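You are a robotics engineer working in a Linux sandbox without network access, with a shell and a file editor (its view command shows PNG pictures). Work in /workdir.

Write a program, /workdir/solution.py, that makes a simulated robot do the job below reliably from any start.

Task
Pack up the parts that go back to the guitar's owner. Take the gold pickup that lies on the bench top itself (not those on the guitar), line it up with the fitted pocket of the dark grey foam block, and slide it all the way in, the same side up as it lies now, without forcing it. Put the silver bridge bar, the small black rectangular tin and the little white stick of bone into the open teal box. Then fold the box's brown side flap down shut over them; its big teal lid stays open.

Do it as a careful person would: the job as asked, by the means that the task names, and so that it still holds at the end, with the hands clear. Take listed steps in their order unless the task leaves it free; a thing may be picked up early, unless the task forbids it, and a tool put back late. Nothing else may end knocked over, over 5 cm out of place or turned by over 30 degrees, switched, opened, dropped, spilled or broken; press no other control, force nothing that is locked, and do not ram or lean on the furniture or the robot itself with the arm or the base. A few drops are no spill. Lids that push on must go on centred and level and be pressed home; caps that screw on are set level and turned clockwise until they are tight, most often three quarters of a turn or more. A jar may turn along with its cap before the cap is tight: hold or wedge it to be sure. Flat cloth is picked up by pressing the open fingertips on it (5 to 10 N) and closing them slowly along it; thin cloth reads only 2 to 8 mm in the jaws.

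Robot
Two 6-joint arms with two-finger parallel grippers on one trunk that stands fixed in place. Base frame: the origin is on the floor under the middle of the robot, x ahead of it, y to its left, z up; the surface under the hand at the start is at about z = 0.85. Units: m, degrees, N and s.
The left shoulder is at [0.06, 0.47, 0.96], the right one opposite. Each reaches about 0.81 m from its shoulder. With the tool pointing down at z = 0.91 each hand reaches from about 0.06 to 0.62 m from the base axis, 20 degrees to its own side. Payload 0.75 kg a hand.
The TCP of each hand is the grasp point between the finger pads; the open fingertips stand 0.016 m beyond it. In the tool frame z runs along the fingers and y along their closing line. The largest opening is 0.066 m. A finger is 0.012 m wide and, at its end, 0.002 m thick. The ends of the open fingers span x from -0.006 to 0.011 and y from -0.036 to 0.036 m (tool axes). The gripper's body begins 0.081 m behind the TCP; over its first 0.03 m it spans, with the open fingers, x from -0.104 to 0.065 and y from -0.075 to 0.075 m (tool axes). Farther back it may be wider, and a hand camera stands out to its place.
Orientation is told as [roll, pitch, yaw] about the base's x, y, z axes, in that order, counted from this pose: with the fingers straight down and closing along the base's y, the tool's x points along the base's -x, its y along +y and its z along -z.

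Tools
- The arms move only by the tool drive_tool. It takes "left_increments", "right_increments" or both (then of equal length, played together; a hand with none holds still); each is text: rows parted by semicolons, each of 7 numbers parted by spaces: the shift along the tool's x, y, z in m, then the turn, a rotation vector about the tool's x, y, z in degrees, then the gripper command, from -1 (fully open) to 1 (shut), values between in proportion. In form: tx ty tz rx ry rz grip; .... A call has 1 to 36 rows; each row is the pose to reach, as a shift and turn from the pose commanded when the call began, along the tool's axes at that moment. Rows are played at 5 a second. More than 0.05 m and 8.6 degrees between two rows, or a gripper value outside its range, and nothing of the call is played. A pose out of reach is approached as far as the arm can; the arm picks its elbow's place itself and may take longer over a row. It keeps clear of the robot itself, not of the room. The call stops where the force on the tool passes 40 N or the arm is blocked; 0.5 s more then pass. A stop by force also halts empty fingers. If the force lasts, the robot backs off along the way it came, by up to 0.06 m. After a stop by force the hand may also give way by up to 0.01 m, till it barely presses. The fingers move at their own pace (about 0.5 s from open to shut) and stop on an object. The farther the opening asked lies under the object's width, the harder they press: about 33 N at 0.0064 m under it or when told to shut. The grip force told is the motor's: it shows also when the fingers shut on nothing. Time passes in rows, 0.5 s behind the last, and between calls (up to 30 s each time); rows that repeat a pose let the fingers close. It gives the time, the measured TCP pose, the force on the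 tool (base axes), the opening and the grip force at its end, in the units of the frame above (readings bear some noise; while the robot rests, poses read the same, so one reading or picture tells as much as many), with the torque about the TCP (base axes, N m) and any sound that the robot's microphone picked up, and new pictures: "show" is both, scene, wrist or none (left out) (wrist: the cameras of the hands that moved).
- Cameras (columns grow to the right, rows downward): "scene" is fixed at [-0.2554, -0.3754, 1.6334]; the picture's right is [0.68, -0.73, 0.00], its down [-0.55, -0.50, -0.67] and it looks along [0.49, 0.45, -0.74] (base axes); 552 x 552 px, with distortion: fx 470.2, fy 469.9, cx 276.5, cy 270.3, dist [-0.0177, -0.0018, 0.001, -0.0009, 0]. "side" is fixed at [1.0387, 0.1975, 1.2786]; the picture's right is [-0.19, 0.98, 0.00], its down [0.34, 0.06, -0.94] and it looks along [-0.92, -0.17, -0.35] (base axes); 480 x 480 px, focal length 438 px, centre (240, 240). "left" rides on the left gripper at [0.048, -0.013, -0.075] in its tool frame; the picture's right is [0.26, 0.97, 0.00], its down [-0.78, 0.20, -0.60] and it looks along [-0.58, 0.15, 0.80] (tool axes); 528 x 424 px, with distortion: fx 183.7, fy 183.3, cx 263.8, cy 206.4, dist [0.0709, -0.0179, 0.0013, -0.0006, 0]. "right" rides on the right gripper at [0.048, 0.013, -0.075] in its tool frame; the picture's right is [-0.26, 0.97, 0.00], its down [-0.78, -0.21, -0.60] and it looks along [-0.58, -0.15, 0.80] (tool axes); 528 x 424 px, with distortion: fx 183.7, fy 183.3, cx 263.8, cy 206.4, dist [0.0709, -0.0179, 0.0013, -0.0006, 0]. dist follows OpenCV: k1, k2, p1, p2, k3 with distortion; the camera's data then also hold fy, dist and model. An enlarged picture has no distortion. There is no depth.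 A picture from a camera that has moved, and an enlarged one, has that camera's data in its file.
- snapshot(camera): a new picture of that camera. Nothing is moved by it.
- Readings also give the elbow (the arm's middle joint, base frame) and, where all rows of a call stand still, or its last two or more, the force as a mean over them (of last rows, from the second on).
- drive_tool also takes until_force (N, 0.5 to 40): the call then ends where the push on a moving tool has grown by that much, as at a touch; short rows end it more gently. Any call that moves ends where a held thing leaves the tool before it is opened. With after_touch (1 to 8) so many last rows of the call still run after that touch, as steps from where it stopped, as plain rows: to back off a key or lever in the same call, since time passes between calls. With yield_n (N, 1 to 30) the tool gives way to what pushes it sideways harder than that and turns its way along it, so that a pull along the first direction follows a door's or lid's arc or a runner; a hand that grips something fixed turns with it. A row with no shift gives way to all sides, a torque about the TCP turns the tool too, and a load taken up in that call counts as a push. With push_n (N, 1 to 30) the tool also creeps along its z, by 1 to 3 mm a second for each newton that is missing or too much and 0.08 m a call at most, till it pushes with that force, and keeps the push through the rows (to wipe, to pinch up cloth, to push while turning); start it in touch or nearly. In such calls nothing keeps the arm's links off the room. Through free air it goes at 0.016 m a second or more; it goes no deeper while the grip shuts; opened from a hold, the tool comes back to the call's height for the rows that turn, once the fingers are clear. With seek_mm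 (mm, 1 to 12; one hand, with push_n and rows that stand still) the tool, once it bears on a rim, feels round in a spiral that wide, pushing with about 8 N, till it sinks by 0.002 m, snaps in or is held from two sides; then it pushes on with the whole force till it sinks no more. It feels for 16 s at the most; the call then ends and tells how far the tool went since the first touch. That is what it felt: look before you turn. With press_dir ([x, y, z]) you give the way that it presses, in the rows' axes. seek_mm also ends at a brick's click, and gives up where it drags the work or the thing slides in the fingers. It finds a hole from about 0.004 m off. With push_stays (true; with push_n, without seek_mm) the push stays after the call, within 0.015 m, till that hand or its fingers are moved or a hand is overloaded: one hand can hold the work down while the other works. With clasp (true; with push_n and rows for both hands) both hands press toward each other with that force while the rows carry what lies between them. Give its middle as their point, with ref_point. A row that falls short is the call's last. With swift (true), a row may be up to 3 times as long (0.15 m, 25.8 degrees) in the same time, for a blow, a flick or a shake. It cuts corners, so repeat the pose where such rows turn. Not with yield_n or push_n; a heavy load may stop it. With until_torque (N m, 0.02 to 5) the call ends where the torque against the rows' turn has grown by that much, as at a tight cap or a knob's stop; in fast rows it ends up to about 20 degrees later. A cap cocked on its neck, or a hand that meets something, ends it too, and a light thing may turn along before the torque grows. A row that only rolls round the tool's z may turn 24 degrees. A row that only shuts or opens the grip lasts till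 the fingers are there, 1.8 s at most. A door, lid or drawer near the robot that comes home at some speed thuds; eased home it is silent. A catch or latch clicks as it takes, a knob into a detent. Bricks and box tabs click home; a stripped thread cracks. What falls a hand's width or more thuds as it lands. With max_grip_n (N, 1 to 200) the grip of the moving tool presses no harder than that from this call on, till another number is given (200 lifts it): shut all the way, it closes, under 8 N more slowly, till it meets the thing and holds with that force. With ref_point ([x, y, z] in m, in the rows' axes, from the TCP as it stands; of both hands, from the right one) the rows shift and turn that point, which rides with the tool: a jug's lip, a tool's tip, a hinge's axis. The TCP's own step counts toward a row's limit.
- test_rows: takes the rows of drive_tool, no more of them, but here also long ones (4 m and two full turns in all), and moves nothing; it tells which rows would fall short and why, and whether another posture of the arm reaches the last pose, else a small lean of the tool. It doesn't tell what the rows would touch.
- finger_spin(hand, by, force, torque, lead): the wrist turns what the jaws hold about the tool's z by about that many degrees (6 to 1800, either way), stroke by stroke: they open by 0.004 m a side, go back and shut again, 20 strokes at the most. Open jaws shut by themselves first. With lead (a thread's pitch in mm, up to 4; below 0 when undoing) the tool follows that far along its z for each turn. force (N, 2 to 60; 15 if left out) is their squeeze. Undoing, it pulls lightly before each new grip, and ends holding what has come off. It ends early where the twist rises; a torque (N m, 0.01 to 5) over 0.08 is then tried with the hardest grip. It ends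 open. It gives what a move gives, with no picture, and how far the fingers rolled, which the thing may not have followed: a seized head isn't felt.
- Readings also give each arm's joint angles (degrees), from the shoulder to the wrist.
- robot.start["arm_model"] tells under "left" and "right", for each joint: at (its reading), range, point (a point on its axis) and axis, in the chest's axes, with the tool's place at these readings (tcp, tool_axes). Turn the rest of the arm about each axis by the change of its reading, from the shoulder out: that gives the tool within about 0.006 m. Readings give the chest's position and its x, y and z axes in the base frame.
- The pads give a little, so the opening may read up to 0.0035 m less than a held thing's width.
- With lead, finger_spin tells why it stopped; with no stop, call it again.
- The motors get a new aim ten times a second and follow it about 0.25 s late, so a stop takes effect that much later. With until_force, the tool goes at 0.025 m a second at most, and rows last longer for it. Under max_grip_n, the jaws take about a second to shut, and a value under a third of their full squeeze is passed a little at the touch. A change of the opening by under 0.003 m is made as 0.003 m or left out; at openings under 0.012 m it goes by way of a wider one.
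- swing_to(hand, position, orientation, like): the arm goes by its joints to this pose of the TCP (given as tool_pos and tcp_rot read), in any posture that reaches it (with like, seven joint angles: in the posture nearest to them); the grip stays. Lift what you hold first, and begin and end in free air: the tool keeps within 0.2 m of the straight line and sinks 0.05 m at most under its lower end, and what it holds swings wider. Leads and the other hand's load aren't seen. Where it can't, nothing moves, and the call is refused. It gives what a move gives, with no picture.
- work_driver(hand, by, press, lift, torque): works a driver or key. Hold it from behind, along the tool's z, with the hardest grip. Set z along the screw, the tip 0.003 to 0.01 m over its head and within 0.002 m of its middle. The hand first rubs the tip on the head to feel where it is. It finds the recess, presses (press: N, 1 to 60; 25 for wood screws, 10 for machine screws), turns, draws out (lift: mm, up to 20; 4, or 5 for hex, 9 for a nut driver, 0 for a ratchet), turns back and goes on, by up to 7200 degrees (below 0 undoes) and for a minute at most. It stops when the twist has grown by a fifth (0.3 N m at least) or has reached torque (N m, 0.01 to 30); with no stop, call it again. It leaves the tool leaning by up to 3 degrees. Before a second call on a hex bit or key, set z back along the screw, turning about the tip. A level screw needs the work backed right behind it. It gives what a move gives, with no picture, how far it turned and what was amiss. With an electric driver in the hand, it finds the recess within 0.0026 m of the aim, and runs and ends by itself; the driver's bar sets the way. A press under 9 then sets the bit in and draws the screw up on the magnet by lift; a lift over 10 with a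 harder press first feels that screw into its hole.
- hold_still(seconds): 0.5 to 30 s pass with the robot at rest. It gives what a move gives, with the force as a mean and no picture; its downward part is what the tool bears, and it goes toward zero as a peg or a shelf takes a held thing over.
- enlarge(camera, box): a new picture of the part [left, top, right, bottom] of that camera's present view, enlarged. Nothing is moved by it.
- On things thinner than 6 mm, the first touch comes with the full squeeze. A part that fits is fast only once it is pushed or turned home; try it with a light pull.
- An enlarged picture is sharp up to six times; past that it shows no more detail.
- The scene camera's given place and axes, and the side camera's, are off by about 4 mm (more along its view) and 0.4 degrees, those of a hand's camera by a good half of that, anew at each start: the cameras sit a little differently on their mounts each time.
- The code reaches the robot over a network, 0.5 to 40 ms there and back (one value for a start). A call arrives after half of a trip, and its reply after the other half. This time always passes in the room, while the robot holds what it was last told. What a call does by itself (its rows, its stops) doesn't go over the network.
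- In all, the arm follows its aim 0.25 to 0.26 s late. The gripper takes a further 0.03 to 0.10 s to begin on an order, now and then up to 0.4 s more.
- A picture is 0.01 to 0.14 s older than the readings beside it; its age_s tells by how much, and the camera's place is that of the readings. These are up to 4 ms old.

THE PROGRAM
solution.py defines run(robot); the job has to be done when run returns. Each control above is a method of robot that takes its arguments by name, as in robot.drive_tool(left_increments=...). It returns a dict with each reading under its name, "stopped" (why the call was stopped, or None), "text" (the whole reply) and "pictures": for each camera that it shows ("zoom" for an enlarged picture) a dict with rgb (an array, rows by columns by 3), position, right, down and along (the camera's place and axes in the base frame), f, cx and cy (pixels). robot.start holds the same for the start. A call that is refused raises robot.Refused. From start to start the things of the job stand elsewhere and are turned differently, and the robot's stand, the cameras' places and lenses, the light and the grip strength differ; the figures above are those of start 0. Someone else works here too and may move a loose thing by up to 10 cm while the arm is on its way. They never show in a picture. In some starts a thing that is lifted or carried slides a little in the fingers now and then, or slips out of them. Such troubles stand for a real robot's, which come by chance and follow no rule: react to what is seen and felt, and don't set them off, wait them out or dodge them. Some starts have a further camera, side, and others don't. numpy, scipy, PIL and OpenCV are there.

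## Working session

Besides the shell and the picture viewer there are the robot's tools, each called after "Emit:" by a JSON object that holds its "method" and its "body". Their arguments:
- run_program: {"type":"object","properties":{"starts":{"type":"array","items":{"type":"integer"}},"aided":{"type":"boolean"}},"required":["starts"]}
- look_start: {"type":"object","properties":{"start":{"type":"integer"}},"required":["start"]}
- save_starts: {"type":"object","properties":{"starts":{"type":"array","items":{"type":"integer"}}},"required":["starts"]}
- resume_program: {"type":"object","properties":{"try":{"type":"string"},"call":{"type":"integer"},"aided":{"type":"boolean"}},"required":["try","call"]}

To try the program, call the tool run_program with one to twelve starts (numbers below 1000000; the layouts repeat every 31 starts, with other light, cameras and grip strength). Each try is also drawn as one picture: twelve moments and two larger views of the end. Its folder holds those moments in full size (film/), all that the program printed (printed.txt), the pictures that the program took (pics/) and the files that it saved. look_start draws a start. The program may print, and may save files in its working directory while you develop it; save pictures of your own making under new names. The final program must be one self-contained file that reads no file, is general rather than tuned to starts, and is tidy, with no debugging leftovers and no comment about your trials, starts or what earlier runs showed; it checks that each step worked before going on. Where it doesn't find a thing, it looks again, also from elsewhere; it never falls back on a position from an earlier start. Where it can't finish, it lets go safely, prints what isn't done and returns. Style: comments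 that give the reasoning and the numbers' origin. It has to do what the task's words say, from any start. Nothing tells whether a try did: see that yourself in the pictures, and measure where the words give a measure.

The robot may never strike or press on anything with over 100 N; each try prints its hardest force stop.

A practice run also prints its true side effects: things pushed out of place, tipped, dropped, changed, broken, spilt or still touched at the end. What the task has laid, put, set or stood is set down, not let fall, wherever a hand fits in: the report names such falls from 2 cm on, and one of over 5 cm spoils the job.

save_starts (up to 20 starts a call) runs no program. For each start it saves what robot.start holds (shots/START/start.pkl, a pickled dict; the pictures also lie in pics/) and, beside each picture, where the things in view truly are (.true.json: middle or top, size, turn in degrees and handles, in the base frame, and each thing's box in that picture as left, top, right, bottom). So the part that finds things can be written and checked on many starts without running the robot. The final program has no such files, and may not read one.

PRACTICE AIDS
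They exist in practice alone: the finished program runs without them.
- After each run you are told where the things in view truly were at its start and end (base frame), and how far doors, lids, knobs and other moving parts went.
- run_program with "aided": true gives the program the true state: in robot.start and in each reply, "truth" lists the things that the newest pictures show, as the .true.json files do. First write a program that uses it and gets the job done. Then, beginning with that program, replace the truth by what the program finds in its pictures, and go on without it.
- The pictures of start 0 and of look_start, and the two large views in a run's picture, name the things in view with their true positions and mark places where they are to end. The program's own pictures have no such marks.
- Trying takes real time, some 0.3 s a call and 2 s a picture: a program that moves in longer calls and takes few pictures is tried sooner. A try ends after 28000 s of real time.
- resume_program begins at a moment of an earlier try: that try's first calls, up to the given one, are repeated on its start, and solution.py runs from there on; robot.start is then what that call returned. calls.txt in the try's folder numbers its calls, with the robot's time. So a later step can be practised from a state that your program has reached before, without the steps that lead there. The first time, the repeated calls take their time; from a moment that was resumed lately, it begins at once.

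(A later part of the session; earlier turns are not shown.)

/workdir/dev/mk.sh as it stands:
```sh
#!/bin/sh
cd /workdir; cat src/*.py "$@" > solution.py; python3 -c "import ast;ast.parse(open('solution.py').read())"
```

Emit:
{"method": "run_program", "body": {"starts": [145,146,147,148,149,150,151,152,153,154,155,156], "aided": false}}

```text
start 145: the program ran to its end; ended at 356 s after 203 calls; force stops 0; side effects: none; picture: runs/042_start145/film.png
truly, at the start (base frame, m): new neck pickup middle [0.319, 0.411, 0.865], turned 90.0 degrees; foam tray pocket top [0.369, 0.184, 0.854], turned 147.0 degrees; nickel guitar bridge middle [0.355, -0.065, 0.857], turned -125.0 degrees; pick tin middle [0.449, -0.316, 0.854], turned 23.0 degrees; bone nut blank middle [0.392, -0.23, 0.854], turned 108.0 degrees; box flap middle [0.466, 0.063, 0.932], turned to 126.0 degrees (shut 0.0, open 170.0); foam tray middle [0.368, 0.18, 0.862], turned 147.0 degrees; pickup box middle [0.467, -0.02, 0.878], turned -90.0 degrees; pick tin lid middle [0.449, -0.317, 0.86], turned to -0.0 degrees (shut 0.0, open 120.0); box lid middle [0.569, -0.02, 0.974], turned to 118.2 degrees (shut 0.0, open 175.0); guitar pick middle [0.546, -0.2, 0.851], turned -80.0 degrees; guitar pick middle [0.546, -0.271, 0.851], turned 40.0 degrees; gold control knob middle [0.552, -0.015, 0.857], turned -90.0 degrees; gold control knob middle [0.548, 0.222, 0.857], turned -90.0 degrees; gold control knob middle [0.57, 0.26, 0.857], turned -90.0 degrees; alcohol pad dish middle [0.665, -0.24, 0.858], turned -90.0 degrees
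truly, at the end (base frame, m): new neck pickup middle [0.369, 0.192, 0.869], turned 147.0 degrees; foam tray pocket top [0.369, 0.192, 0.854], turned 147.0 degrees; nickel guitar bridge middle [0.456, 0.013, 0.86], turned 180.0 degrees; pick tin middle [0.494, -0.033, 0.857], turned -89.0 degrees; bone nut blank middle [0.453, -0.035, 0.857], turned 92.0 degrees; box flap middle [0.466, 0.012, 0.907], turned to -0.0 degrees (shut 0.0, open 170.0); felt oil dauber middle [0.56, 0.48, 0.877], turned -55.0 degrees; soldering block middle [0.57, -0.435, 0.859], turned -90.0 degrees; felt polishing block middle [0.575, 0.565, 0.864], turned -114.0 degrees; foam tray middle [0.368, 0.189, 0.862], turned 147.0 degrees; brass wool tip cleaner middle [0.6, -0.62, 0.863], turned -90.0 degrees; oil pad tin middle [0.58, 0.66, 0.856], turned -90.0 degrees; gold control knob middle [0.585, 0.33, 0.857], turned -90.0 degrees
truly, parts that move: box flap turns from 0 (shut) to 170 (open) degrees: 126 at the start, -0 to 126.1 on the way, -0 at the end; pick tin lid turns from 0 (shut) to 120 (open) degrees: -0 at the start, -0 to -0 on the way, -0 at the end; box lid turns from 0 (shut) to 175 (open) degrees: 118.2 at the start, 118.1 to 118.3 on the way, 118.3 at the end; neck tone pot shaft turns from 0 (shut) to 300 (open) degrees: 95 at the start, 95 to 95 on the way, 95 at the end; bridge tone pot shaft turns from 0 (shut) to 300 (open) degrees: 205 at the start, 205 to 205 on the way, 205 at the end; vibrato arm turns from 0 (shut) to 130 (open) degrees: 0 at the start, 0 to 0 on the way, 0 at the end
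Done.

start 146: the program ran to its end; ended at 468 s after 292 calls; force stops 6, the hardest at 47 N; side effects: none; picture: runs/042_start146/film.png
truly, at the start (base frame, m): new neck pickup middle [0.348, 0.414, 0.865], turned -114.0 degrees; foam tray pocket top [0.337, 0.206, 0.854], turned -30.0 degrees; nickel guitar bridge middle [0.277, -0.128, 0.857], turned -102.0 degrees; pickup box top [0.406, 0.039, 0.853], turned -93.0 degrees; pick tin middle [0.473, -0.268, 0.854], turned 13.0 degrees; bone nut blank middle [0.362, -0.261, 0.854], turned -154.0 degrees; box flap middle [0.41, 0.122, 0.932], turned to 126.0 degrees (shut 0.0, open 170.0); foam tray middle [0.338, 0.21, 0.862], turned -30.0 degrees; pickup box middle [0.406, 0.039, 0.878], turned -93.0 degrees; box lid middle [0.508, 0.034, 0.974], turned to 118.2 degrees (shut 0.0, open 175.0); pick tin lid middle [0.473, -0.269, 0.86], turned to -0.0 degrees (shut 0.0, open 120.0); gold control knob middle [0.552, -0.015, 0.857], turned -90.0 degrees; guitar pick middle [0.546, -0.2, 0.851], turned -80.0 degrees; guitar pick middle [0.546, -0.271, 0.851], turned 40.0 degrees; gold control knob middle [0.548, 0.222, 0.857], turned -90.0 degrees; gold control knob middle [0.57, 0.26, 0.857], turned -90.0 degrees
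truly, at the end (base frame, m): new neck pickup middle [0.334, 0.215, 0.869], turned -29.0 degrees; foam tray pocket top [0.335, 0.213, 0.854], turned -29.0 degrees; nickel guitar bridge middle [0.277, -0.128, 0.857], turned -102.0 degrees; pickup box top [0.406, 0.04, 0.853], turned -93.0 degrees; pick tin middle [0.424, 0.023, 0.857], turned 87.0 degrees; bone nut blank middle [0.387, 0.036, 0.857], turned -93.0 degrees; box flap middle [0.41, 0.122, 0.932], turned to 126.0 degrees (shut 0.0, open 170.0); foam tray middle [0.335, 0.217, 0.862], turned -29.0 degrees; felt oil dauber middle [0.56, 0.48, 0.877], turned -55.0 degrees; felt polishing block middle [0.575, 0.565, 0.864], turned -114.0 degrees; soldering block middle [0.578, -0.433, 0.859], turned -90.0 degrees; brass wool tip cleaner middle [0.6, -0.62, 0.863], turned -90.0 degrees; oil pad tin middle [0.58, 0.66, 0.856], turned -90.0 degrees; guitar pick middle [0.546, -0.271, 0.851], turned 40.0 degrees
truly, parts that move: box flap turns from 0 (shut) to 170 (open) degrees: 126 at the start, 126 to 126 on the way, 126 at the end; box lid turns from 0 (shut) to 175 (open) degrees: 118.2 at the start, 118.2 to 118.2 on the way, 118.2 at the end; pick tin lid turns from 0 (shut) to 120 (open) degrees: -0 at the start, -0 to 0.3 on the way, -0 at the end; neck tone pot shaft turns from 0 (shut) to 300 (open) degrees: 95 at the start, 95 to 95 on the way, 95 at the end; vibrato arm turns from 0 (shut) to 130 (open) degrees: 0 at the start, 0 to 0 on the way, 0 at the end
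Trouble: the bridge is not where it was.
Trouble: the right arm was stopped (stopped in row 7 (right hand): the force on the tool passed its limit at 47 N (the readings are from after the stop); the commanded pose is now the measured one).
Trouble: the bridge is not where it was.
Trouble: the bridge is not where it was.
Trouble: the right arm was stopped (stopped in row 5 (right hand): the force on the tool passed its limit at 40 N (the readings are from after the stop); the commanded pose is now the measured one).
Trouble: the right arm was stopped (stopped in row 5 (right hand): the force on the tool passed its limit at 40 N (the readings are from after the stop); the commanded pose is now the measured one).
Trouble: the right arm was stopped (stopped in row 6 (right hand): the force on the tool passed its limit at 46 N (the readings are from after the stop); the commanded pose is now the measured one).
Trouble: the bridge is not where it was.
Trouble: the bridge is not where it was.
Trouble: the bridge is not where it was.
Trouble: the right arm was stopped (stopped in row 6 (right hand): the force on the tool passed its limit at 45 N (the readings are from after the stop); the commanded pose is now the measured one).
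Trouble: the right arm was stopped (stopped in row 5 (right hand): the force on the tool passed its limit at 44 N (the readings are from after the stop); the commanded pose is now the measured one).
Not done: the bridge is not seen in the box; the flap is not shut.

start 147: the program ran to its end; ended at 330 s after 184 calls; force stops 0; side effects: none; picture: runs/042_start147/film.png
truly, at the start (base frame, m): new neck pickup middle [0.249, 0.351, 0.865], turned -108.0 degrees; foam tray pocket top [0.334, 0.158, 0.854], turned 29.0 degrees; nickel guitar bridge middle [0.336, -0.153, 0.857], turned -97.0 degrees; pickup box top [0.351, -0.003, 0.853], turned 93.0 degrees; pick tin middle [0.433, -0.291, 0.854], turned 119.0 degrees; bone nut blank middle [0.38, -0.391, 0.854], turned -78.0 degrees; box flap middle [0.356, -0.085, 0.932], turned to 126.0 degrees (shut 0.0, open 170.0); box lid middle [0.249, -0.008, 0.974], turned to 118.2 degrees (shut 0.0, open 175.0); foam tray middle [0.331, 0.161, 0.862], turned 29.0 degrees; pickup box middle [0.351, -0.003, 0.878], turned 93.0 degrees; pick tin lid middle [0.433, -0.291, 0.86], turned to -0.0 degrees (shut 0.0, open 120.0); gold control knob middle [0.498, 0.172, 0.857], turned -90.0 degrees; guitar pick middle [0.496, -0.25, 0.851], turned -80.0 degrees; gold control knob middle [0.52, 0.21, 0.857], turned -90.0 degrees; gold control knob middle [0.502, -0.065, 0.857], turned -90.0 degrees; guitar pick middle [0.496, -0.321, 0.851], turned 40.0 degrees
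truly, at the end (base frame, m): new neck pickup middle [0.327, 0.161, 0.869], turned -150.0 degrees; foam tray pocket top [0.327, 0.16, 0.854], turned 29.0 degrees; nickel guitar bridge middle [0.349, 0.035, 0.86], turned 3.0 degrees; pickup box top [0.353, 0.0, 0.853], turned 93.0 degrees; pick tin middle [0.372, -0.005, 0.857], turned -87.0 degrees; bone nut blank middle [0.334, -0.007, 0.857], turned -86.0 degrees; box flap middle [0.356, -0.035, 0.907], turned to -0.0 degrees (shut 0.0, open 170.0); felt oil dauber middle [0.51, 0.43, 0.877], turned -55.0 degrees; soldering block middle [0.52, -0.485, 0.859], turned -90.0 degrees; felt polishing block middle [0.525, 0.515, 0.864], turned -114.0 degrees; oil pad tin middle [0.53, 0.61, 0.856], turned -90.0 degrees; guitar pick middle [0.496, -0.321, 0.851], turned 40.0 degrees; brass wool tip cleaner middle [0.55, -0.67, 0.863], turned -90.0 degrees; foam tray middle [0.324, 0.163, 0.862], turned 29.0 degrees; guitar pick middle [0.496, -0.25, 0.851], turned -80.0 degrees; gold guitar bridge middle [0.505, 0.745, 0.857], turned -76.0 degrees
truly, parts that move: box flap turns from 0 (shut) to 170 (open) degrees: 126 at the start, -0 to 126.1 on the way, -0 at the end; box lid turns from 0 (shut) to 175 (open) degrees: 118.2 at the start, 118.2 to 118.6 on the way, 118.6 at the end; pick tin lid turns from 0 (shut) to 120 (open) degrees: -0 at the start, -0 to 0.4 on the way, -0 at the end; neck tone pot shaft turns from 0 (shut) to 300 (open) degrees: 95 at the start, 95 to 95 on the way, 95 at the end; vibrato arm turns from 0 (shut) to 130 (open) degrees: 0 at the start, 0 to 0 on the way, 0 at the end; vibrato rocker turns from -2 (shut) to 12 (open) degrees: -0 at the start, -0 to -0 on the way, -0 at the end
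Done.

start 148: the program ran to its end; ended at 368 s after 208 calls; force stops 0; side effects: none; picture: runs/042_start148/film.png
truly, at the start (base frame, m): new neck pickup middle [0.261, 0.3, 0.865], turned 169.0 degrees; foam tray pocket top [0.278, 0.168, 0.854], turned -37.0 degrees; nickel guitar bridge middle [0.349, -0.266, 0.857], turned -57.0 degrees; pickup box top [0.349, -0.037, 0.853], turned 101.0 degrees; pick tin middle [0.433, -0.164, 0.854], turned 6.0 degrees; bone nut blank middle [0.269, -0.304, 0.854], turned 127.0 degrees; box flap middle [0.366, -0.118, 0.932], turned to 126.0 degrees (shut 0.0, open 170.0); box lid middle [0.249, -0.057, 0.974], turned to 118.2 degrees (shut 0.0, open 175.0); foam tray middle [0.279, 0.171, 0.862], turned -37.0 degrees; pickup box middle [0.349, -0.037, 0.878], turned 101.0 degrees; pick tin lid middle [0.433, -0.165, 0.86], turned to -0.0 degrees (shut 0.0, open 120.0); gold control knob middle [0.498, 0.172, 0.857], turned -90.0 degrees; guitar pick middle [0.496, -0.25, 0.851], turned -80.0 degrees; gold control knob middle [0.502, -0.065, 0.857], turned -90.0 degrees; guitar pick middle [0.496, -0.321, 0.851], turned 40.0 degrees; gold control knob middle [0.52, 0.21, 0.857], turned -90.0 degrees
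truly, at the end (base frame, m): new neck pickup middle [0.267, 0.168, 0.869], turned 143.0 degrees; foam tray pocket top [0.268, 0.168, 0.854], turned -37.0 degrees; nickel guitar bridge middle [0.348, -0.003, 0.86], turned 11.0 degrees; pickup box top [0.349, -0.03, 0.853], turned 102.0 degrees; pick tin middle [0.372, -0.039, 0.857], turned 101.0 degrees; bone nut blank middle [0.332, -0.046, 0.857], turned 103.0 degrees; box flap middle [0.357, -0.064, 0.907], turned to -0.0 degrees (shut 0.0, open 170.0); felt oil dauber middle [0.51, 0.43, 0.877], turned -55.0 degrees; soldering block middle [0.52, -0.485, 0.859], turned -90.0 degrees; felt polishing block middle [0.525, 0.515, 0.864], turned -114.0 degrees; guitar pick middle [0.496, -0.321, 0.851], turned 40.0 degrees; oil pad tin middle [0.53, 0.61, 0.856], turned -90.0 degrees; foam tray middle [0.27, 0.171, 0.862], turned -37.0 degrees; brass wool tip cleaner middle [0.55, -0.67, 0.863], turned -90.0 degrees; guitar pick middle [0.496, -0.25, 0.851], turned -80.0 degrees; gold control knob middle [0.535, 0.28, 0.857], turned -90.0 degrees
truly, parts that move: box flap turns from 0 (shut) to 170 (open) degrees: 126 at the start, -0 to 126.1 on the way, -0 at the end; box lid turns from 0 (shut) to 175 (open) degrees: 118.2 at the start, 118.2 to 118.4 on the way, 118.4 at the end; pick tin lid turns from 0 (shut) to 120 (open) degrees: -0 at the start, -0 to 0.2 on the way, -0 at the end; neck tone pot shaft turns from 0 (shut) to 300 (open) degrees: 95 at the start, 95 to 95 on the way, 95 at the end; vibrato arm turns from 0 (shut) to 130 (open) degrees: 0 at the start, 0 to 0 on the way, 0 at the end; vibrato rocker turns from -2 (shut) to 12 (open) degrees: -0 at the start, -0 to -0 on the way, -0 at the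 end
Trouble: the tin is not where it was.
Trouble: the right hand has no room to take the tin.
Done.

start 149: the program ran to its end; ended at 314 s after 174 calls; force stops 0; side effects: none; picture: runs/042_start149/film.png
truly, at the start (base frame, m): new neck pickup middle [0.274, 0.238, 0.865], turned 92.0 degrees; foam tray pocket top [0.377, 0.213, 0.854], turned 166.0 degrees; nickel guitar bridge middle [0.259, -0.254, 0.857], turned -13.0 degrees; pickup box top [0.323, -0.081, 0.853], turned -51.0 degrees; pick tin middle [0.375, -0.225, 0.854], turned 84.0 degrees; bone nut blank middle [0.272, -0.385, 0.854], turned 120.0 degrees; box flap middle [0.271, -0.017, 0.932], turned to 126.0 degrees (shut 0.0, open 170.0); box lid middle [0.403, -0.016, 0.974], turned to 118.2 degrees (shut 0.0, open 175.0); guitar pick middle [0.496, -0.371, 0.851], turned 40.0 degrees; guitar pick middle [0.496, -0.3, 0.851], turned -80.0 degrees; pick tin lid middle [0.376, -0.225, 0.86], turned to -0.0 degrees (shut 0.0, open 120.0); pickup box middle [0.323, -0.081, 0.878], turned -51.0 degrees; foam tray middle [0.377, 0.209, 0.862], turned 166.0 degrees; alcohol pad dish middle [0.615, -0.34, 0.858], turned -90.0 degrees; guitar pick middle [0.592, -0.43, 0.853], turned 110.0 degrees; soldering block middle [0.52, -0.535, 0.859], turned -90.0 degrees
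truly, at the end (base frame, m): new neck pickup middle [0.373, 0.221, 0.869], turned 166.0 degrees; foam tray pocket top [0.373, 0.22, 0.854], turned 166.0 degrees; nickel guitar bridge middle [0.351, -0.061, 0.86], turned -51.0 degrees; pickup box top [0.324, -0.081, 0.853], turned -51.0 degrees; pick tin middle [0.327, -0.102, 0.857], turned 39.0 degrees; bone nut blank middle [0.303, -0.071, 0.857], turned -143.0 degrees; box flap middle [0.302, -0.054, 0.907], turned to -0.0 degrees (shut 0.0, open 170.0); soldering block middle [0.52, -0.535, 0.859], turned -90.0 degrees; guitar pick middle [0.496, -0.371, 0.851], turned 40.0 degrees; felt polishing block middle [0.525, 0.465, 0.864], turned -114.0 degrees; felt oil dauber middle [0.51, 0.38, 0.877], turned -55.0 degrees; oil pad tin middle [0.53, 0.56, 0.856], turned -90.0 degrees; foam tray middle [0.374, 0.216, 0.862], turned 166.0 degrees; guitar pick middle [0.496, -0.3, 0.851], turned -80.0 degrees; gold guitar bridge middle [0.505, 0.695, 0.857], turned -76.0 degrees; guitar pick middle [0.592, -0.43, 0.853], turned 110.0 degrees
truly, parts that move: box flap turns from 0 (shut) to 170 (open) degrees: 126 at the start, -0 to 126.1 on the way, -0 at the end; box lid turns from 0 (shut) to 175 (open) degrees: 118.2 at the start, 118.2 to 118.4 on the way, 118.4 at the end; pick tin lid turns from 0 (shut) to 120 (open) degrees: -0 at the start, -0 to -0 on the way, -0 at the end; vibrato arm turns from 0 (shut) to 130 (open) degrees: 0 at the start, 0 to 0 on the way, 0 at the end
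Done.

start 150: the program ran to its end; ended at 355 s after 177 calls; force stops 0; side effects: none; picture: runs/042_start150/film.png
truly, at the start (base frame, m): new neck pickup middle [0.408, 0.362, 0.865], turned -57.0 degrees; foam tray pocket top [0.274, 0.154, 0.854], turned 136.0 degrees; nickel guitar bridge middle [0.295, -0.311, 0.857], turned 168.0 degrees; pickup box top [0.321, -0.127, 0.853], turned -166.0 degrees; pick tin middle [0.408, -0.271, 0.854], turned -157.0 degrees; bone nut blank middle [0.305, -0.37, 0.854], turned 63.0 degrees; box flap middle [0.401, -0.107, 0.932], turned to 126.0 degrees (shut 0.0, open 170.0); box lid middle [0.345, -0.227, 0.974], turned to 118.2 degrees (shut 0.0, open 175.0); pick tin lid middle [0.408, -0.271, 0.86], turned to -0.0 degrees (shut 0.0, open 120.0); guitar pick middle [0.496, -0.3, 0.851], turned -80.0 degrees; guitar pick middle [0.496, -0.371, 0.851], turned 40.0 degrees; foam tray middle [0.272, 0.151, 0.862], turned 136.0 degrees; pickup box middle [0.321, -0.127, 0.878], turned -166.0 degrees; alcohol pad dish middle [0.615, -0.34, 0.858], turned -90.0 degrees; guitar pick middle [0.592, -0.43, 0.853], turned 110.0 degrees; gold control knob middle [0.502, -0.115, 0.857], turned -90.0 degrees
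truly, at the end (base frame, m): new neck pickup middle [0.273, 0.163, 0.869], turned -44.0 degrees; foam tray pocket top [0.273, 0.162, 0.854], turned 136.0 degrees; nickel guitar bridge middle [0.358, -0.121, 0.86], turned -76.0 degrees; pickup box top [0.321, -0.126, 0.853], turned -166.0 degrees; pick tin middle [0.318, -0.156, 0.857], turned -17.0 degrees; bone nut blank middle [0.314, -0.111, 0.857], turned 15.0 degrees; box flap middle [0.355, -0.117, 0.907], turned to -0.0 degrees (shut 0.0, open 170.0); box lid middle [0.346, -0.226, 0.974], turned to 118.4 degrees (shut 0.0, open 175.0); soldering block middle [0.52, -0.535, 0.859], turned -90.0 degrees; guitar pick middle [0.496, -0.371, 0.851], turned 40.0 degrees; felt oil dauber middle [0.51, 0.38, 0.877], turned -55.0 degrees; felt polishing block middle [0.525, 0.465, 0.864], turned -114.0 degrees; oil pad tin middle [0.53, 0.56, 0.856], turned -90.0 degrees; guitar pick middle [0.496, -0.3, 0.851], turned -80.0 degrees; pick tin lid middle [0.318, -0.156, 0.863], turned to -0.0 degrees (shut 0.0, open 120.0); foam tray middle [0.271, 0.159, 0.862], turned 136.0 degrees
truly, parts that move: box flap turns from 0 (shut) to 170 (open) degrees: 126 at the start, -0 to 126.1 on the way, -0 at the end; box lid turns from 0 (shut) to 175 (open) degrees: 118.2 at the start, 118.2 to 118.4 on the way, 118.4 at the end; pick tin lid turns from 0 (shut) to 120 (open) degrees: -0 at the start, -0 to -0 on the way, -0 at the end; neck tone pot shaft turns from 0 (shut) to 300 (open) degrees: 95 at the start, 95 to 95 on the way, 95 at the end; vibrato arm turns from 0 (shut) to 130 (open) degrees: 0 at the start, 0 to 0 on the way, 0 at the end
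Done.

start 151: the program ran to its end; ended at 376 s after 190 calls; force stops 0; side effects: none; picture: runs/042_start151/film.png
truly, at the start (base frame, m): new neck pickup middle [0.25, 0.276, 0.865], turned -172.0 degrees; foam tray pocket top [0.346, 0.132, 0.854], turned -16.0 degrees; nickel guitar bridge middle [0.268, -0.243, 0.857], turned -26.0 degrees; pickup box top [0.311, -0.065, 0.853], turned -147.0 degrees; pick tin middle [0.436, -0.332, 0.854], turned 83.0 degrees; bone nut blank middle [0.392, -0.388, 0.854], turned 83.0 degrees; box flap middle [0.381, -0.02, 0.932], turned to 126.0 degrees (shut 0.0, open 170.0); box lid middle [0.367, -0.151, 0.974], turned to 118.2 degrees (shut 0.0, open 175.0); pickup box middle [0.311, -0.065, 0.878], turned -147.0 degrees; foam tray middle [0.346, 0.136, 0.862], turned -16.0 degrees; gold control knob middle [0.502, -0.065, 0.857], turned -90.0 degrees; gold control knob middle [0.498, 0.172, 0.857], turned -90.0 degrees; pick tin lid middle [0.437, -0.332, 0.86], turned to -0.0 degrees (shut 0.0, open 120.0); guitar pick middle [0.496, -0.25, 0.851], turned -80.0 degrees; gold control knob middle [0.52, 0.21, 0.857], turned -90.0 degrees; guitar pick middle [0.496, -0.321, 0.851], turned 40.0 degrees
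truly, at the end (base frame, m): new neck pickup middle [0.339, 0.126, 0.869], turned 164.0 degrees; foam tray pocket top [0.338, 0.127, 0.854], turned -16.0 degrees; nickel guitar bridge middle [0.339, -0.05, 0.86], turned -58.0 degrees; pickup box top [0.311, -0.064, 0.853], turned -147.0 degrees; pick tin middle [0.317, -0.094, 0.857], turned -147.0 degrees; bone nut blank middle [0.293, -0.054, 0.857], turned -148.0 degrees; box flap middle [0.339, -0.045, 0.907], turned to -0.0 degrees (shut 0.0, open 170.0); felt oil dauber middle [0.51, 0.43, 0.877], turned -55.0 degrees; soldering block middle [0.52, -0.485, 0.859], turned -90.0 degrees; box lid middle [0.367, -0.15, 0.974], turned to 118.6 degrees (shut 0.0, open 175.0); guitar pick middle [0.496, -0.321, 0.851], turned 40.0 degrees; brass wool tip cleaner middle [0.55, -0.67, 0.863], turned -90.0 degrees; gold control knob middle [0.535, 0.28, 0.857], turned -90.0 degrees; guitar pick middle [0.496, -0.25, 0.851], turned -80.0 degrees; guitar pick middle [0.592, -0.38, 0.853], turned 110.0 degrees; foam tray middle [0.338, 0.131, 0.862], turned -16.0 degrees
truly, parts that move: box flap turns from 0 (shut) to 170 (open) degrees: 126 at the start, -0 to 126.1 on the way, -0 at the end; box lid turns from 0 (shut) to 175 (open) degrees: 118.2 at the start, 118.2 to 118.6 on the way, 118.6 at the end; pick tin lid turns from 0 (shut) to 120 (open) degrees: -0 at the start, -0 to 0.1 on the way, -0 at the end; neck tone pot shaft turns from 0 (shut) to 300 (open) degrees: 95 at the start, 95 to 95 on the way, 95 at the end
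Done.

start 152: the program ran to its end; ended at 372 s after 207 calls; force stops 0; side effects: none; picture: runs/042_start152/film.png
truly, at the start (base frame, m): new neck pickup middle [0.47, 0.426, 0.865], turned 94.0 degrees; foam tray pocket top [0.395, 0.166, 0.854], turned -137.0 degrees; nickel guitar bridge middle [0.283, -0.067, 0.857], turned -59.0 degrees; pickup box top [0.422, -0.052, 0.853], turned -96.0 degrees; pick tin middle [0.468, -0.164, 0.854], turned 49.0 degrees; bone nut blank middle [0.502, -0.263, 0.854], turned 97.0 degrees; box flap middle [0.429, 0.031, 0.932], turned to 126.0 degrees (shut 0.0, open 170.0); foam tray middle [0.398, 0.164, 0.862], turned -137.0 degrees; box lid middle [0.524, -0.061, 0.974], turned to 118.2 degrees (shut 0.0, open 175.0); pickup box middle [0.422, -0.052, 0.878], turned -96.0 degrees; pick tin lid middle [0.468, -0.164, 0.86], turned to -0.0 degrees (shut 0.0, open 120.0); gold control knob middle [0.552, -0.015, 0.857], turned -90.0 degrees; guitar pick middle [0.546, -0.2, 0.851], turned -80.0 degrees; gold control knob middle [0.548, 0.222, 0.857], turned -90.0 degrees; guitar pick middle [0.546, -0.271, 0.851], turned 40.0 degrees; gold control knob middle [0.57, 0.26, 0.857], turned -90.0 degrees
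truly, at the end (base frame, m): new neck pickup middle [0.386, 0.165, 0.869], turned 43.0 degrees; foam tray pocket top [0.387, 0.165, 0.854], turned -137.0 degrees; nickel guitar bridge middle [0.422, -0.017, 0.86], turned -5.0 degrees; pickup box top [0.422, -0.054, 0.853], turned -95.0 degrees; pick tin middle [0.441, -0.068, 0.857], turned 83.0 degrees; bone nut blank middle [0.402, -0.061, 0.857], turned 84.0 degrees; box flap middle [0.425, -0.019, 0.907], turned to -0.0 degrees (shut 0.0, open 170.0); felt oil dauber middle [0.56, 0.48, 0.877], turned -55.0 degrees; soldering block middle [0.57, -0.435, 0.859], turned -90.0 degrees; felt polishing block middle [0.575, 0.565, 0.864], turned -114.0 degrees; foam tray middle [0.391, 0.164, 0.862], turned -137.0 degrees; brass wool tip cleaner middle [0.6, -0.62, 0.863], turned -90.0 degrees; guitar pick middle [0.546, -0.271, 0.851], turned 40.0 degrees
truly, parts that move: box flap turns from 0 (shut) to 170 (open) degrees: 126 at the start, -0 to 126.1 on the way, -0 at the end; box lid turns from 0 (shut) to 175 (open) degrees: 118.2 at the start, 118.2 to 118.4 on the way, 118.4 at the end; pick tin lid turns from 0 (shut) to 120 (open) degrees: -0 at the start, -0 to -0 on the way, -0 at the end; neck tone pot shaft turns from 0 (shut) to 300 (open) degrees: 95 at the start, 95 to 95 on the way, 95 at the end; meter key slides from 0 (shut) to 2 (open) mm: -0 at the start, -0 to -0 on the way, -0 at the end; vibrato arm turns from 0 (shut) to 130 (open) degrees: 0 at the start, 0 to 0 on the way, 0 at the end
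Trouble: the bridge is not where it was.
Done.

start 153: the program ran to its end; ended at 345 s after 192 calls; force stops 0; side effects: none; picture: runs/042_start153/film.png
truly, at the start (base frame, m): new neck pickup middle [0.244, 0.343, 0.865], turned -127.0 degrees; foam tray pocket top [0.313, 0.165, 0.854], turned 91.0 degrees; nickel guitar bridge middle [0.236, -0.184, 0.857], turned -67.0 degrees; pickup box top [0.351, -0.029, 0.853], turned -107.0 degrees; pick tin middle [0.393, -0.155, 0.854], turned 178.0 degrees; bone nut blank middle [0.278, -0.378, 0.854], turned -109.0 degrees; box flap middle [0.374, 0.05, 0.932], turned to 126.0 degrees (shut 0.0, open 170.0); box lid middle [0.449, -0.059, 0.974], turned to 118.2 degrees (shut 0.0, open 175.0); foam tray middle [0.309, 0.164, 0.862], turned 91.0 degrees; pickup box middle [0.351, -0.029, 0.878], turned -107.0 degrees; pick tin lid middle [0.393, -0.154, 0.86], turned to -0.0 degrees (shut 0.0, open 120.0); gold control knob middle [0.498, 0.172, 0.857], turned -90.0 degrees; gold control knob middle [0.502, -0.065, 0.857], turned -90.0 degrees; gold control knob middle [0.52, 0.21, 0.857], turned -90.0 degrees; guitar pick middle [0.496, -0.25, 0.851], turned -80.0 degrees; gold control knob middle [0.535, 0.28, 0.857], turned -90.0 degrees
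truly, at the end (base frame, m): new neck pickup middle [0.319, 0.171, 0.869], turned 91.0 degrees; foam tray pocket top [0.318, 0.17, 0.854], turned 91.0 degrees; nickel guitar bridge middle [0.355, -0.006, 0.86], turned -16.0 degrees; pickup box top [0.351, -0.036, 0.853], turned -106.0 degrees; pick tin middle [0.375, -0.053, 0.857], turned 77.0 degrees; bone nut blank middle [0.328, -0.04, 0.857], turned -106.0 degrees; box flap middle [0.36, -0.002, 0.907], turned to -0.0 degrees (shut 0.0, open 170.0); felt oil dauber middle [0.51, 0.43, 0.877], turned -55.0 degrees; felt polishing block middle [0.525, 0.515, 0.864], turned -114.0 degrees; soldering block middle [0.52, -0.485, 0.859], turned -90.0 degrees; oil pad tin middle [0.53, 0.61, 0.856], turned -90.0 degrees; guitar pick middle [0.496, -0.321, 0.851], turned 40.0 degrees; foam tray middle [0.314, 0.169, 0.862], turned 91.0 degrees; brass wool tip cleaner middle [0.55, -0.67, 0.863], turned -90.0 degrees; gold control knob middle [0.535, 0.28, 0.857], turned -90.0 degrees; guitar pick middle [0.496, -0.25, 0.851], turned -80.0 degrees
truly, parts that move: box flap turns from 0 (shut) to 170 (open) degrees: 126 at the start, -0 to 130 on the way, -0 at the end; box lid turns from 0 (shut) to 175 (open) degrees: 118.2 at the start, 118.2 to 118.4 on the way, 118.4 at the end; pick tin lid turns from 0 (shut) to 120 (open) degrees: -0 at the start, -0 to -0 on the way, -0 at the end; neck tone pot shaft turns from 0 (shut) to 300 (open) degrees: 95 at the start, 95 to 95 on the way, 95 at the end; vibrato arm turns from 0 (shut) to 130 (open) degrees: 0 at the start, 0 to 0 on the way, 0 at the end
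Done.

start 154: the program ran to its end; ended at 328 s after 174 calls; force stops 0; side effects: none; picture: runs/042_start154/film.png
truly, at the start (base frame, m): new neck pickup middle [0.379, 0.415, 0.865], turned 110.0 degrees; foam tray pocket top [0.313, 0.1, 0.854], turned -65.0 degrees; nickel guitar bridge middle [0.308, -0.309, 0.857], turned -22.0 degrees; pickup box top [0.341, -0.102, 0.853], turned 91.0 degrees; pick tin middle [0.403, -0.326, 0.854], turned 146.0 degrees; bone nut blank middle [0.359, -0.247, 0.854], turned 8.0 degrees; box flap middle [0.342, -0.184, 0.932], turned to 126.0 degrees (shut 0.0, open 170.0); box lid middle [0.239, -0.103, 0.974], turned to 118.2 degrees (shut 0.0, open 175.0); foam tray middle [0.316, 0.102, 0.862], turned -65.0 degrees; pick tin lid middle [0.403, -0.326, 0.86], turned to -0.0 degrees (shut 0.0, open 120.0); guitar pick middle [0.496, -0.321, 0.851], turned 40.0 degrees; pickup box middle [0.341, -0.102, 0.878], turned 91.0 degrees; guitar pick middle [0.496, -0.25, 0.851], turned -80.0 degrees; soldering block middle [0.52, -0.485, 0.859], turned -90.0 degrees; guitar pick middle [0.592, -0.379, 0.853], turned 110.0 degrees; gold control knob middle [0.498, 0.172, 0.857], turned -90.0 degrees
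truly, at the end (base frame, m): new neck pickup middle [0.315, 0.108, 0.869], turned 115.0 degrees; foam tray pocket top [0.315, 0.108, 0.854], turned -65.0 degrees; nickel guitar bridge middle [0.349, -0.075, 0.86], turned 1.0 degrees; pickup box top [0.343, -0.102, 0.853], turned 91.0 degrees; pick tin middle [0.363, -0.12, 0.857], turned -90.0 degrees; bone nut blank middle [0.326, -0.123, 0.857], turned 88.0 degrees; box flap middle [0.344, -0.137, 0.907], turned to -0.0 degrees (shut 0.0, open 170.0); felt oil dauber middle [0.51, 0.43, 0.877], turned -55.0 degrees; felt polishing block middle [0.525, 0.515, 0.864], turned -114.0 degrees; soldering block middle [0.52, -0.485, 0.859], turned -90.0 degrees; oil pad tin middle [0.53, 0.61, 0.856], turned -90.0 degrees; guitar pick middle [0.496, -0.321, 0.851], turned 40.0 degrees; box lid middle [0.24, -0.103, 0.974], turned to 118.3 degrees (shut 0.0, open 175.0); brass wool tip cleaner middle [0.55, -0.67, 0.863], turned -90.0 degrees; gold control knob middle [0.535, 0.28, 0.857], turned -90.0 degrees; guitar pick middle [0.496, -0.25, 0.851], turned -80.0 degrees
truly, parts that move: box flap turns from 0 (shut) to 170 (open) degrees: 126 at the start, -0 to 126 on the way, -0 at the end; box lid turns from 0 (shut) to 175 (open) degrees: 118.2 at the start, 118.2 to 118.3 on the way, 118.3 at the end; pick tin lid turns from 0 (shut) to 120 (open) degrees: -0 at the start, -0 to -0 on the way, -0 at the end; neck tone pot shaft turns from 0 (shut) to 300 (open) degrees: 95 at the start, 95 to 95 on the way, 95 at the end; bridge tone pot shaft turns from 0 (shut) to 300 (open) degrees: 205 at the start, 205 to 205 on the way, 205 at the end; meter key slides from 0 (shut) to 2 (open) mm: -0 at the start, -0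 to -0 on the way, -0 at the end; vibrato arm turns from 0 (shut) to 130 (open) degrees: 0 at the start, 0 to 0 on the way, 0 at the end
Done.

start 155: the program ran to its end; ended at 342 s after 182 calls; force stops 0; side effects: none; picture: runs/042_start155/film.png
truly, at the start (base frame, m): new neck pickup middle [0.253, 0.374, 0.865], turned 48.0 degrees; foam tray pocket top [0.384, 0.226, 0.854], turned -59.0 degrees; nickel guitar bridge middle [0.252, -0.301, 0.857], turned -176.0 degrees; pickup box top [0.289, -0.027, 0.853], turned 157.0 degrees; pick tin middle [0.375, -0.262, 0.854], turned -57.0 degrees; bone nut blank middle [0.41, -0.191, 0.854], turned 82.0 degrees; box flap middle [0.365, -0.059, 0.932], turned to 126.0 degrees (shut 0.0, open 170.0); pick tin lid middle [0.374, -0.262, 0.86], turned to -0.0 degrees (shut 0.0, open 120.0); guitar pick middle [0.496, -0.321, 0.851], turned 40.0 degrees; guitar pick middle [0.496, -0.25, 0.851], turned -80.0 degrees; box lid middle [0.248, -0.121, 0.974], turned to 118.2 degrees (shut 0.0, open 175.0); pickup box middle [0.289, -0.027, 0.878], turned 157.0 degrees; foam tray middle [0.387, 0.229, 0.862], turned -59.0 degrees; alcohol pad dish middle [0.615, -0.29, 0.858], turned -90.0 degrees; guitar pick middle [0.592, -0.38, 0.853], turned 110.0 degrees; soldering block middle [0.52, -0.485, 0.859], turned -90.0 degrees
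truly, at the end (base frame, m): new neck pickup middle [0.386, 0.234, 0.869], turned 122.0 degrees; foam tray pocket top [0.385, 0.234, 0.854], turned -58.0 degrees; nickel guitar bridge middle [0.295, -0.002, 0.86], turned -23.0 degrees; pickup box top [0.287, -0.03, 0.853], turned 157.0 degrees; pick tin middle [0.301, -0.057, 0.857], turned 68.0 degrees; bone nut blank middle [0.266, -0.033, 0.857], turned -113.0 degrees; box flap middle [0.319, -0.043, 0.907], turned to -0.0 degrees (shut 0.0, open 170.0); felt oil dauber middle [0.51, 0.43, 0.877], turned -55.0 degrees; soldering block middle [0.52, -0.485, 0.859], turned -90.0 degrees; felt polishing block middle [0.525, 0.515, 0.864], turned -114.0 degrees; foam tray middle [0.388, 0.237, 0.862], turned -58.0 degrees; guitar pick middle [0.496, -0.321, 0.851], turned 40.0 degrees; box lid middle [0.247, -0.124, 0.974], turned to 118.3 degrees (shut 0.0, open 175.0); brass wool tip cleaner middle [0.55, -0.67, 0.863], turned -90.0 degrees; guitar pick middle [0.496, -0.25, 0.851], turned -80.0 degrees; guitar pick middle [0.592, -0.38, 0.853], turned 110.0 degrees
truly, parts that move: box flap turns from 0 (shut) to 170 (open) degrees: 126 at the start, -0 to 126.1 on the way, -0 at the end; pick tin lid turns from 0 (shut) to 120 (open) degrees: -0 at the start, -0 to 0.4 on the way, -0 at the end; box lid turns from 0 (shut) to 175 (open) degrees: 118.2 at the start, 118.1 to 118.3 on the way, 118.3 at the end; neck tone pot shaft turns from 0 (shut) to 300 (open) degrees: 95 at the start, 95 to 95 on the way, 95 at the end; vibrato arm turns from 0 (shut) to 130 (open) degrees: 0 at the start, 0 to 0 on the way, 0 at the end; bridge tone pot shaft turns from 0 (shut) to 300 (open) degrees: 205 at the start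, 205 to 205 on the way, 205 at the end
Done.

start 156: the program ran to its end; ended at 314 s after 171 calls; force stops 0; side effects: none; picture: runs/042_start156/film.png
truly, at the start (base frame, m): new neck pickup middle [0.298, 0.399, 0.865], turned 63.0 degrees; foam tray pocket top [0.338, 0.171, 0.854], turned -145.0 degrees; nickel guitar bridge middle [0.262, -0.156, 0.857], turned 96.0 degrees; pickup box top [0.391, -0.04, 0.853], turned -12.0 degrees; pick tin middle [0.402, -0.279, 0.854], turned -133.0 degrees; bone nut blank middle [0.342, -0.334, 0.854], turned -139.0 degrees; box flap middle [0.31, -0.023, 0.932], turned to 126.0 degrees (shut 0.0, open 170.0); box lid middle [0.413, 0.061, 0.974], turned to 118.2 degrees (shut 0.0, open 175.0); pickup box middle [0.391, -0.04, 0.878], turned -12.0 degrees; pick tin lid middle [0.402, -0.279, 0.86], turned to -0.0 degrees (shut 0.0, open 120.0); foam tray middle [0.341, 0.169, 0.862], turned -145.0 degrees; gold control knob middle [0.502, -0.065, 0.857], turned -90.0 degrees; guitar pick middle [0.496, -0.25, 0.851], turned -80.0 degrees; guitar pick middle [0.496, -0.321, 0.851], turned 40.0 degrees; gold control knob middle [0.498, 0.172, 0.857], turned -90.0 degrees; gold control knob middle [0.52, 0.21, 0.857], turned -90.0 degrees
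truly, at the end (base frame, m): new neck pickup middle [0.34, 0.178, 0.869], turned -145.0 degrees; foam tray pocket top [0.339, 0.178, 0.854], turned -145.0 degrees; nickel guitar bridge middle [0.404, -0.003, 0.86], turned 167.0 degrees; pickup box top [0.392, -0.039, 0.853], turned -12.0 degrees; pick tin middle [0.408, -0.055, 0.857], turned -104.0 degrees; bone nut blank middle [0.37, -0.047, 0.857], turned -103.0 degrees; box flap middle [0.359, -0.032, 0.907], turned to -0.0 degrees (shut 0.0, open 170.0); felt oil dauber middle [0.51, 0.43, 0.877], turned -55.0 degrees; soldering block middle [0.52, -0.485, 0.859], turned -90.0 degrees; felt polishing block middle [0.525, 0.515, 0.864], turned -114.0 degrees; oil pad tin middle [0.53, 0.61, 0.856], turned -90.0 degrees; guitar pick middle [0.496, -0.321, 0.851], turned 40.0 degrees; foam tray middle [0.342, 0.176, 0.862], turned -145.0 degrees; brass wool tip cleaner middle [0.55, -0.67, 0.863], turned -90.0 degrees; gold control knob middle [0.535, 0.28, 0.857], turned -90.0 degrees; guitar pick middle [0.496, -0.25, 0.851], turned -80.0 degrees
truly, parts that move: box flap turns from 0 (shut) to 170 (open) degrees: 126 at the start, -0 to 126.1 on the way, -0 at the end; box lid turns from 0 (shut) to 175 (open) degrees: 118.2 at the start, 118.2 to 118.4 on the way, 118.4 at the end; pick tin lid turns from 0 (shut) to 120 (open) degrees: -0 at the start, -0 to 0.4 on the way, -0 at the end; neck tone pot shaft turns from 0 (shut) to 300 (open) degrees: 95 at the start, 95 to 95 on the way, 95 at the end; vibrato arm turns from 0 (shut) to 130 (open) degrees: 0 at the start, 0 to 0 on the way, 0 at the end
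Done.
```

View /workdir/runs/042_start146/film.png

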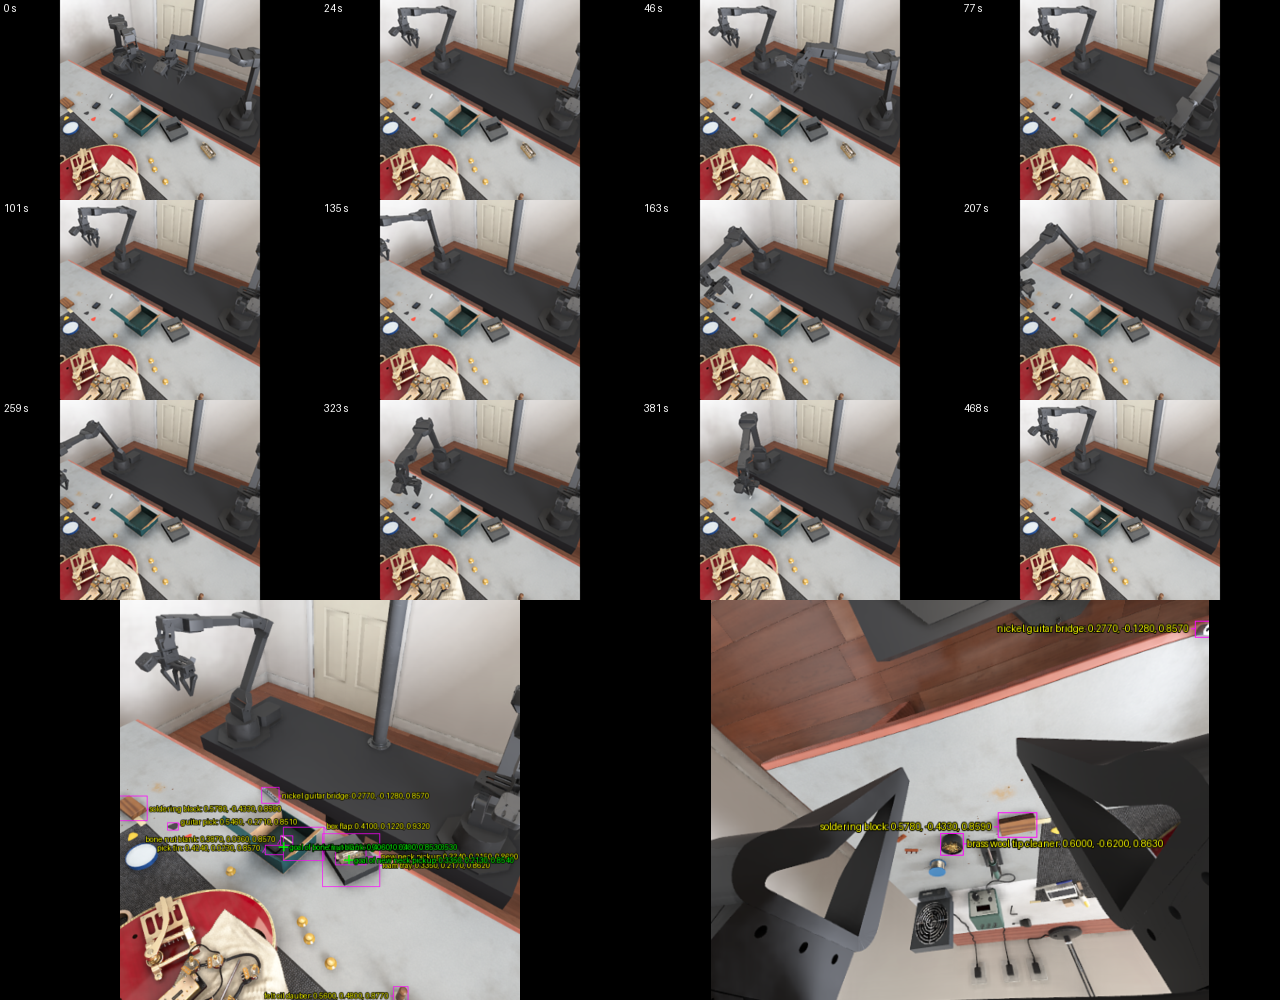

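```bash
cd /workdir && ls runs/042_start146/pics | grep png | wc -l; ls runs/042_start146/pics | grep png | tr '\n' ' ' | cut -c1-2500; dev/mk.sh dev/hook.py
```

```text
102
000_left.png 000_right.png 000_scene.png 000_side.png 004_zoom.png 007_zoom.png 008_zoom.png 009_zoom.png 010_zoom.png 012_zoom.png 013_zoom.png 015_zoom.png 016_zoom.png 019_zoom.png 021_zoom.png 024_zoom.png 026_zoom.png 029_zoom.png 031_zoom.png 034_zoom.png 036_zoom.png 039_zoom.png 040_zoom.png 043_zoom.png 046_zoom.png 053_zoom.png 056_zoom.png 057_zoom.png 060_zoom.png 061_zoom.png 069_zoom.png 070_zoom.png 077_zoom.png 079_zoom.png 083_zoom.png 085_zoom.png 089_zoom.png 090_zoom.png 092_zoom.png 095_zoom.png 097_zoom.png 100_zoom.png 101_zoom.png 103_zoom.png 106_zoom.png 107_zoom.png 109_zoom.png 111_zoom.png 114_zoom.png 116_zoom.png 119_zoom.png 121_zoom.png 122_zoom.png 125_zoom.png 127_zoom.png 130_zoom.png 133_zoom.png 135_zoom.png 138_zoom.png 141_zoom.png 151_zoom.png 153_zoom.png 156_zoom.png 159_zoom.png 162_zoom.png 164_zoom.png 167_zoom.png 169_zoom.png 179_zoom.png 182_zoom.png 185_zoom.png 187_zoom.png 197_zoom.png 200_zoom.png 202_zoom.png 212_zoom.png 215_zoom.png 219_zoom.png 222_zoom.png 224_zoom.png 227_zoom.png 229_zoom.png 234_zoom.png 237_zoom.png 239_zoom.png 245_zoom.png 253_zoom.png 266_zoom.png 269_zoom.png 271_zoom.png 282_zoom.png 289_zoom.png 292_zoom.png 294_zoom.png 296_zoom.png 299_zoom.png 302_zoom.png 311_zoom.png 314_zoom.png 316_zoom.png 328_zoom.png 329_zoom.png 
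```

Emit:
{"method": "run_program", "body": {"starts": [146], "aided": true}}

```text
start 146: the program ran to its end; ended at 728 s after 484 calls; force stops 7, the hardest at 47 N; side effects: none; picture: runs/043_start146/film.png
truly, at the start (base frame, m): new neck pickup middle [0.348, 0.414, 0.865], turned -114.0 degrees; foam tray pocket top [0.337, 0.206, 0.854], turned -30.0 degrees; nickel guitar bridge middle [0.277, -0.128, 0.857], turned -102.0 degrees; pickup box top [0.406, 0.039, 0.853], turned -93.0 degrees; pick tin middle [0.473, -0.268, 0.854], turned 13.0 degrees; bone nut blank middle [0.362, -0.261, 0.854], turned -154.0 degrees; box flap middle [0.41, 0.122, 0.932], turned to 126.0 degrees (shut 0.0, open 170.0); foam tray middle [0.338, 0.21, 0.862], turned -30.0 degrees; pickup box middle [0.406, 0.039, 0.878], turned -93.0 degrees; box lid middle [0.508, 0.034, 0.974], turned to 118.2 degrees (shut 0.0, open 175.0); pick tin lid middle [0.473, -0.269, 0.86], turned to -0.0 degrees (shut 0.0, open 120.0); gold control knob middle [0.552, -0.015, 0.857], turned -90.0 degrees; guitar pick middle [0.546, -0.2, 0.851], turned -80.0 degrees; guitar pick middle [0.546, -0.271, 0.851], turned 40.0 degrees; gold control knob middle [0.548, 0.222, 0.857], turned -90.0 degrees; gold control knob middle [0.57, 0.26, 0.857], turned -90.0 degrees
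truly, at the end (base frame, m): new neck pickup middle [0.336, 0.213, 0.869], turned -30.0 degrees; foam tray pocket top [0.335, 0.214, 0.854], turned -30.0 degrees; nickel guitar bridge middle [0.277, -0.128, 0.857], turned -102.0 degrees; pickup box top [0.406, 0.04, 0.853], turned -93.0 degrees; pick tin middle [0.426, 0.024, 0.857], turned 87.0 degrees; bone nut blank middle [0.386, 0.035, 0.857], turned -93.0 degrees; box flap middle [0.41, 0.122, 0.932], turned to 126.0 degrees (shut 0.0, open 170.0); foam tray middle [0.336, 0.218, 0.862], turned -30.0 degrees; felt oil dauber middle [0.56, 0.48, 0.877], turned -55.0 degrees; felt polishing block middle [0.575, 0.565, 0.864], turned -114.0 degrees; soldering block middle [0.58, -0.435, 0.859], turned -89.0 degrees; brass wool tip cleaner middle [0.6, -0.62, 0.863], turned -90.0 degrees; oil pad tin middle [0.58, 0.66, 0.856], turned -90.0 degrees; guitar pick middle [0.546, -0.271, 0.851], turned 40.0 degrees
truly, parts that move: box flap turns from 0 (shut) to 170 (open) degrees: 126 at the start, 126 to 126 on the way, 126 at the end; box lid turns from 0 (shut) to 175 (open) degrees: 118.2 at the start, 118.2 to 118.2 on the way, 118.2 at the end; pick tin lid turns from 0 (shut) to 120 (open) degrees: -0 at the start, -0 to 0.5 on the way, -0 at the end; neck tone pot shaft turns from 0 (shut) to 300 (open) degrees: 95 at the start, 95 to 95 on the way, 95 at the end; meter key slides from 0 (shut) to 2 (open) mm: -0 at the start, -0 to -0 on the way, -0 at the end; vibrato arm turns from 0 (shut) to 130 (open) degrees: 0 at the start, 0 to 0 on the way, 0 at the end
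```

```bash
cd /workdir && python3 - <<'E'
import cv2,numpy as np
ims=[]
for n in '012 013 015 016 089 090 092 095 097 100 101 103 106 107 109 111 133 135'.split():
    im=cv2.resize(cv2.imread(f'runs/042_start146/pics/{n}_zoom.png'),(300,250)); cv2.putText(im,n,(3,18),0,.6,(255,255,0),2); ims.append(im)
cv2.imwrite('tmp/a.png',np.vstack([np.hstack(ims[i:i+6]) for i in (0,6,12)]))
E
```

```text
(no output)
```

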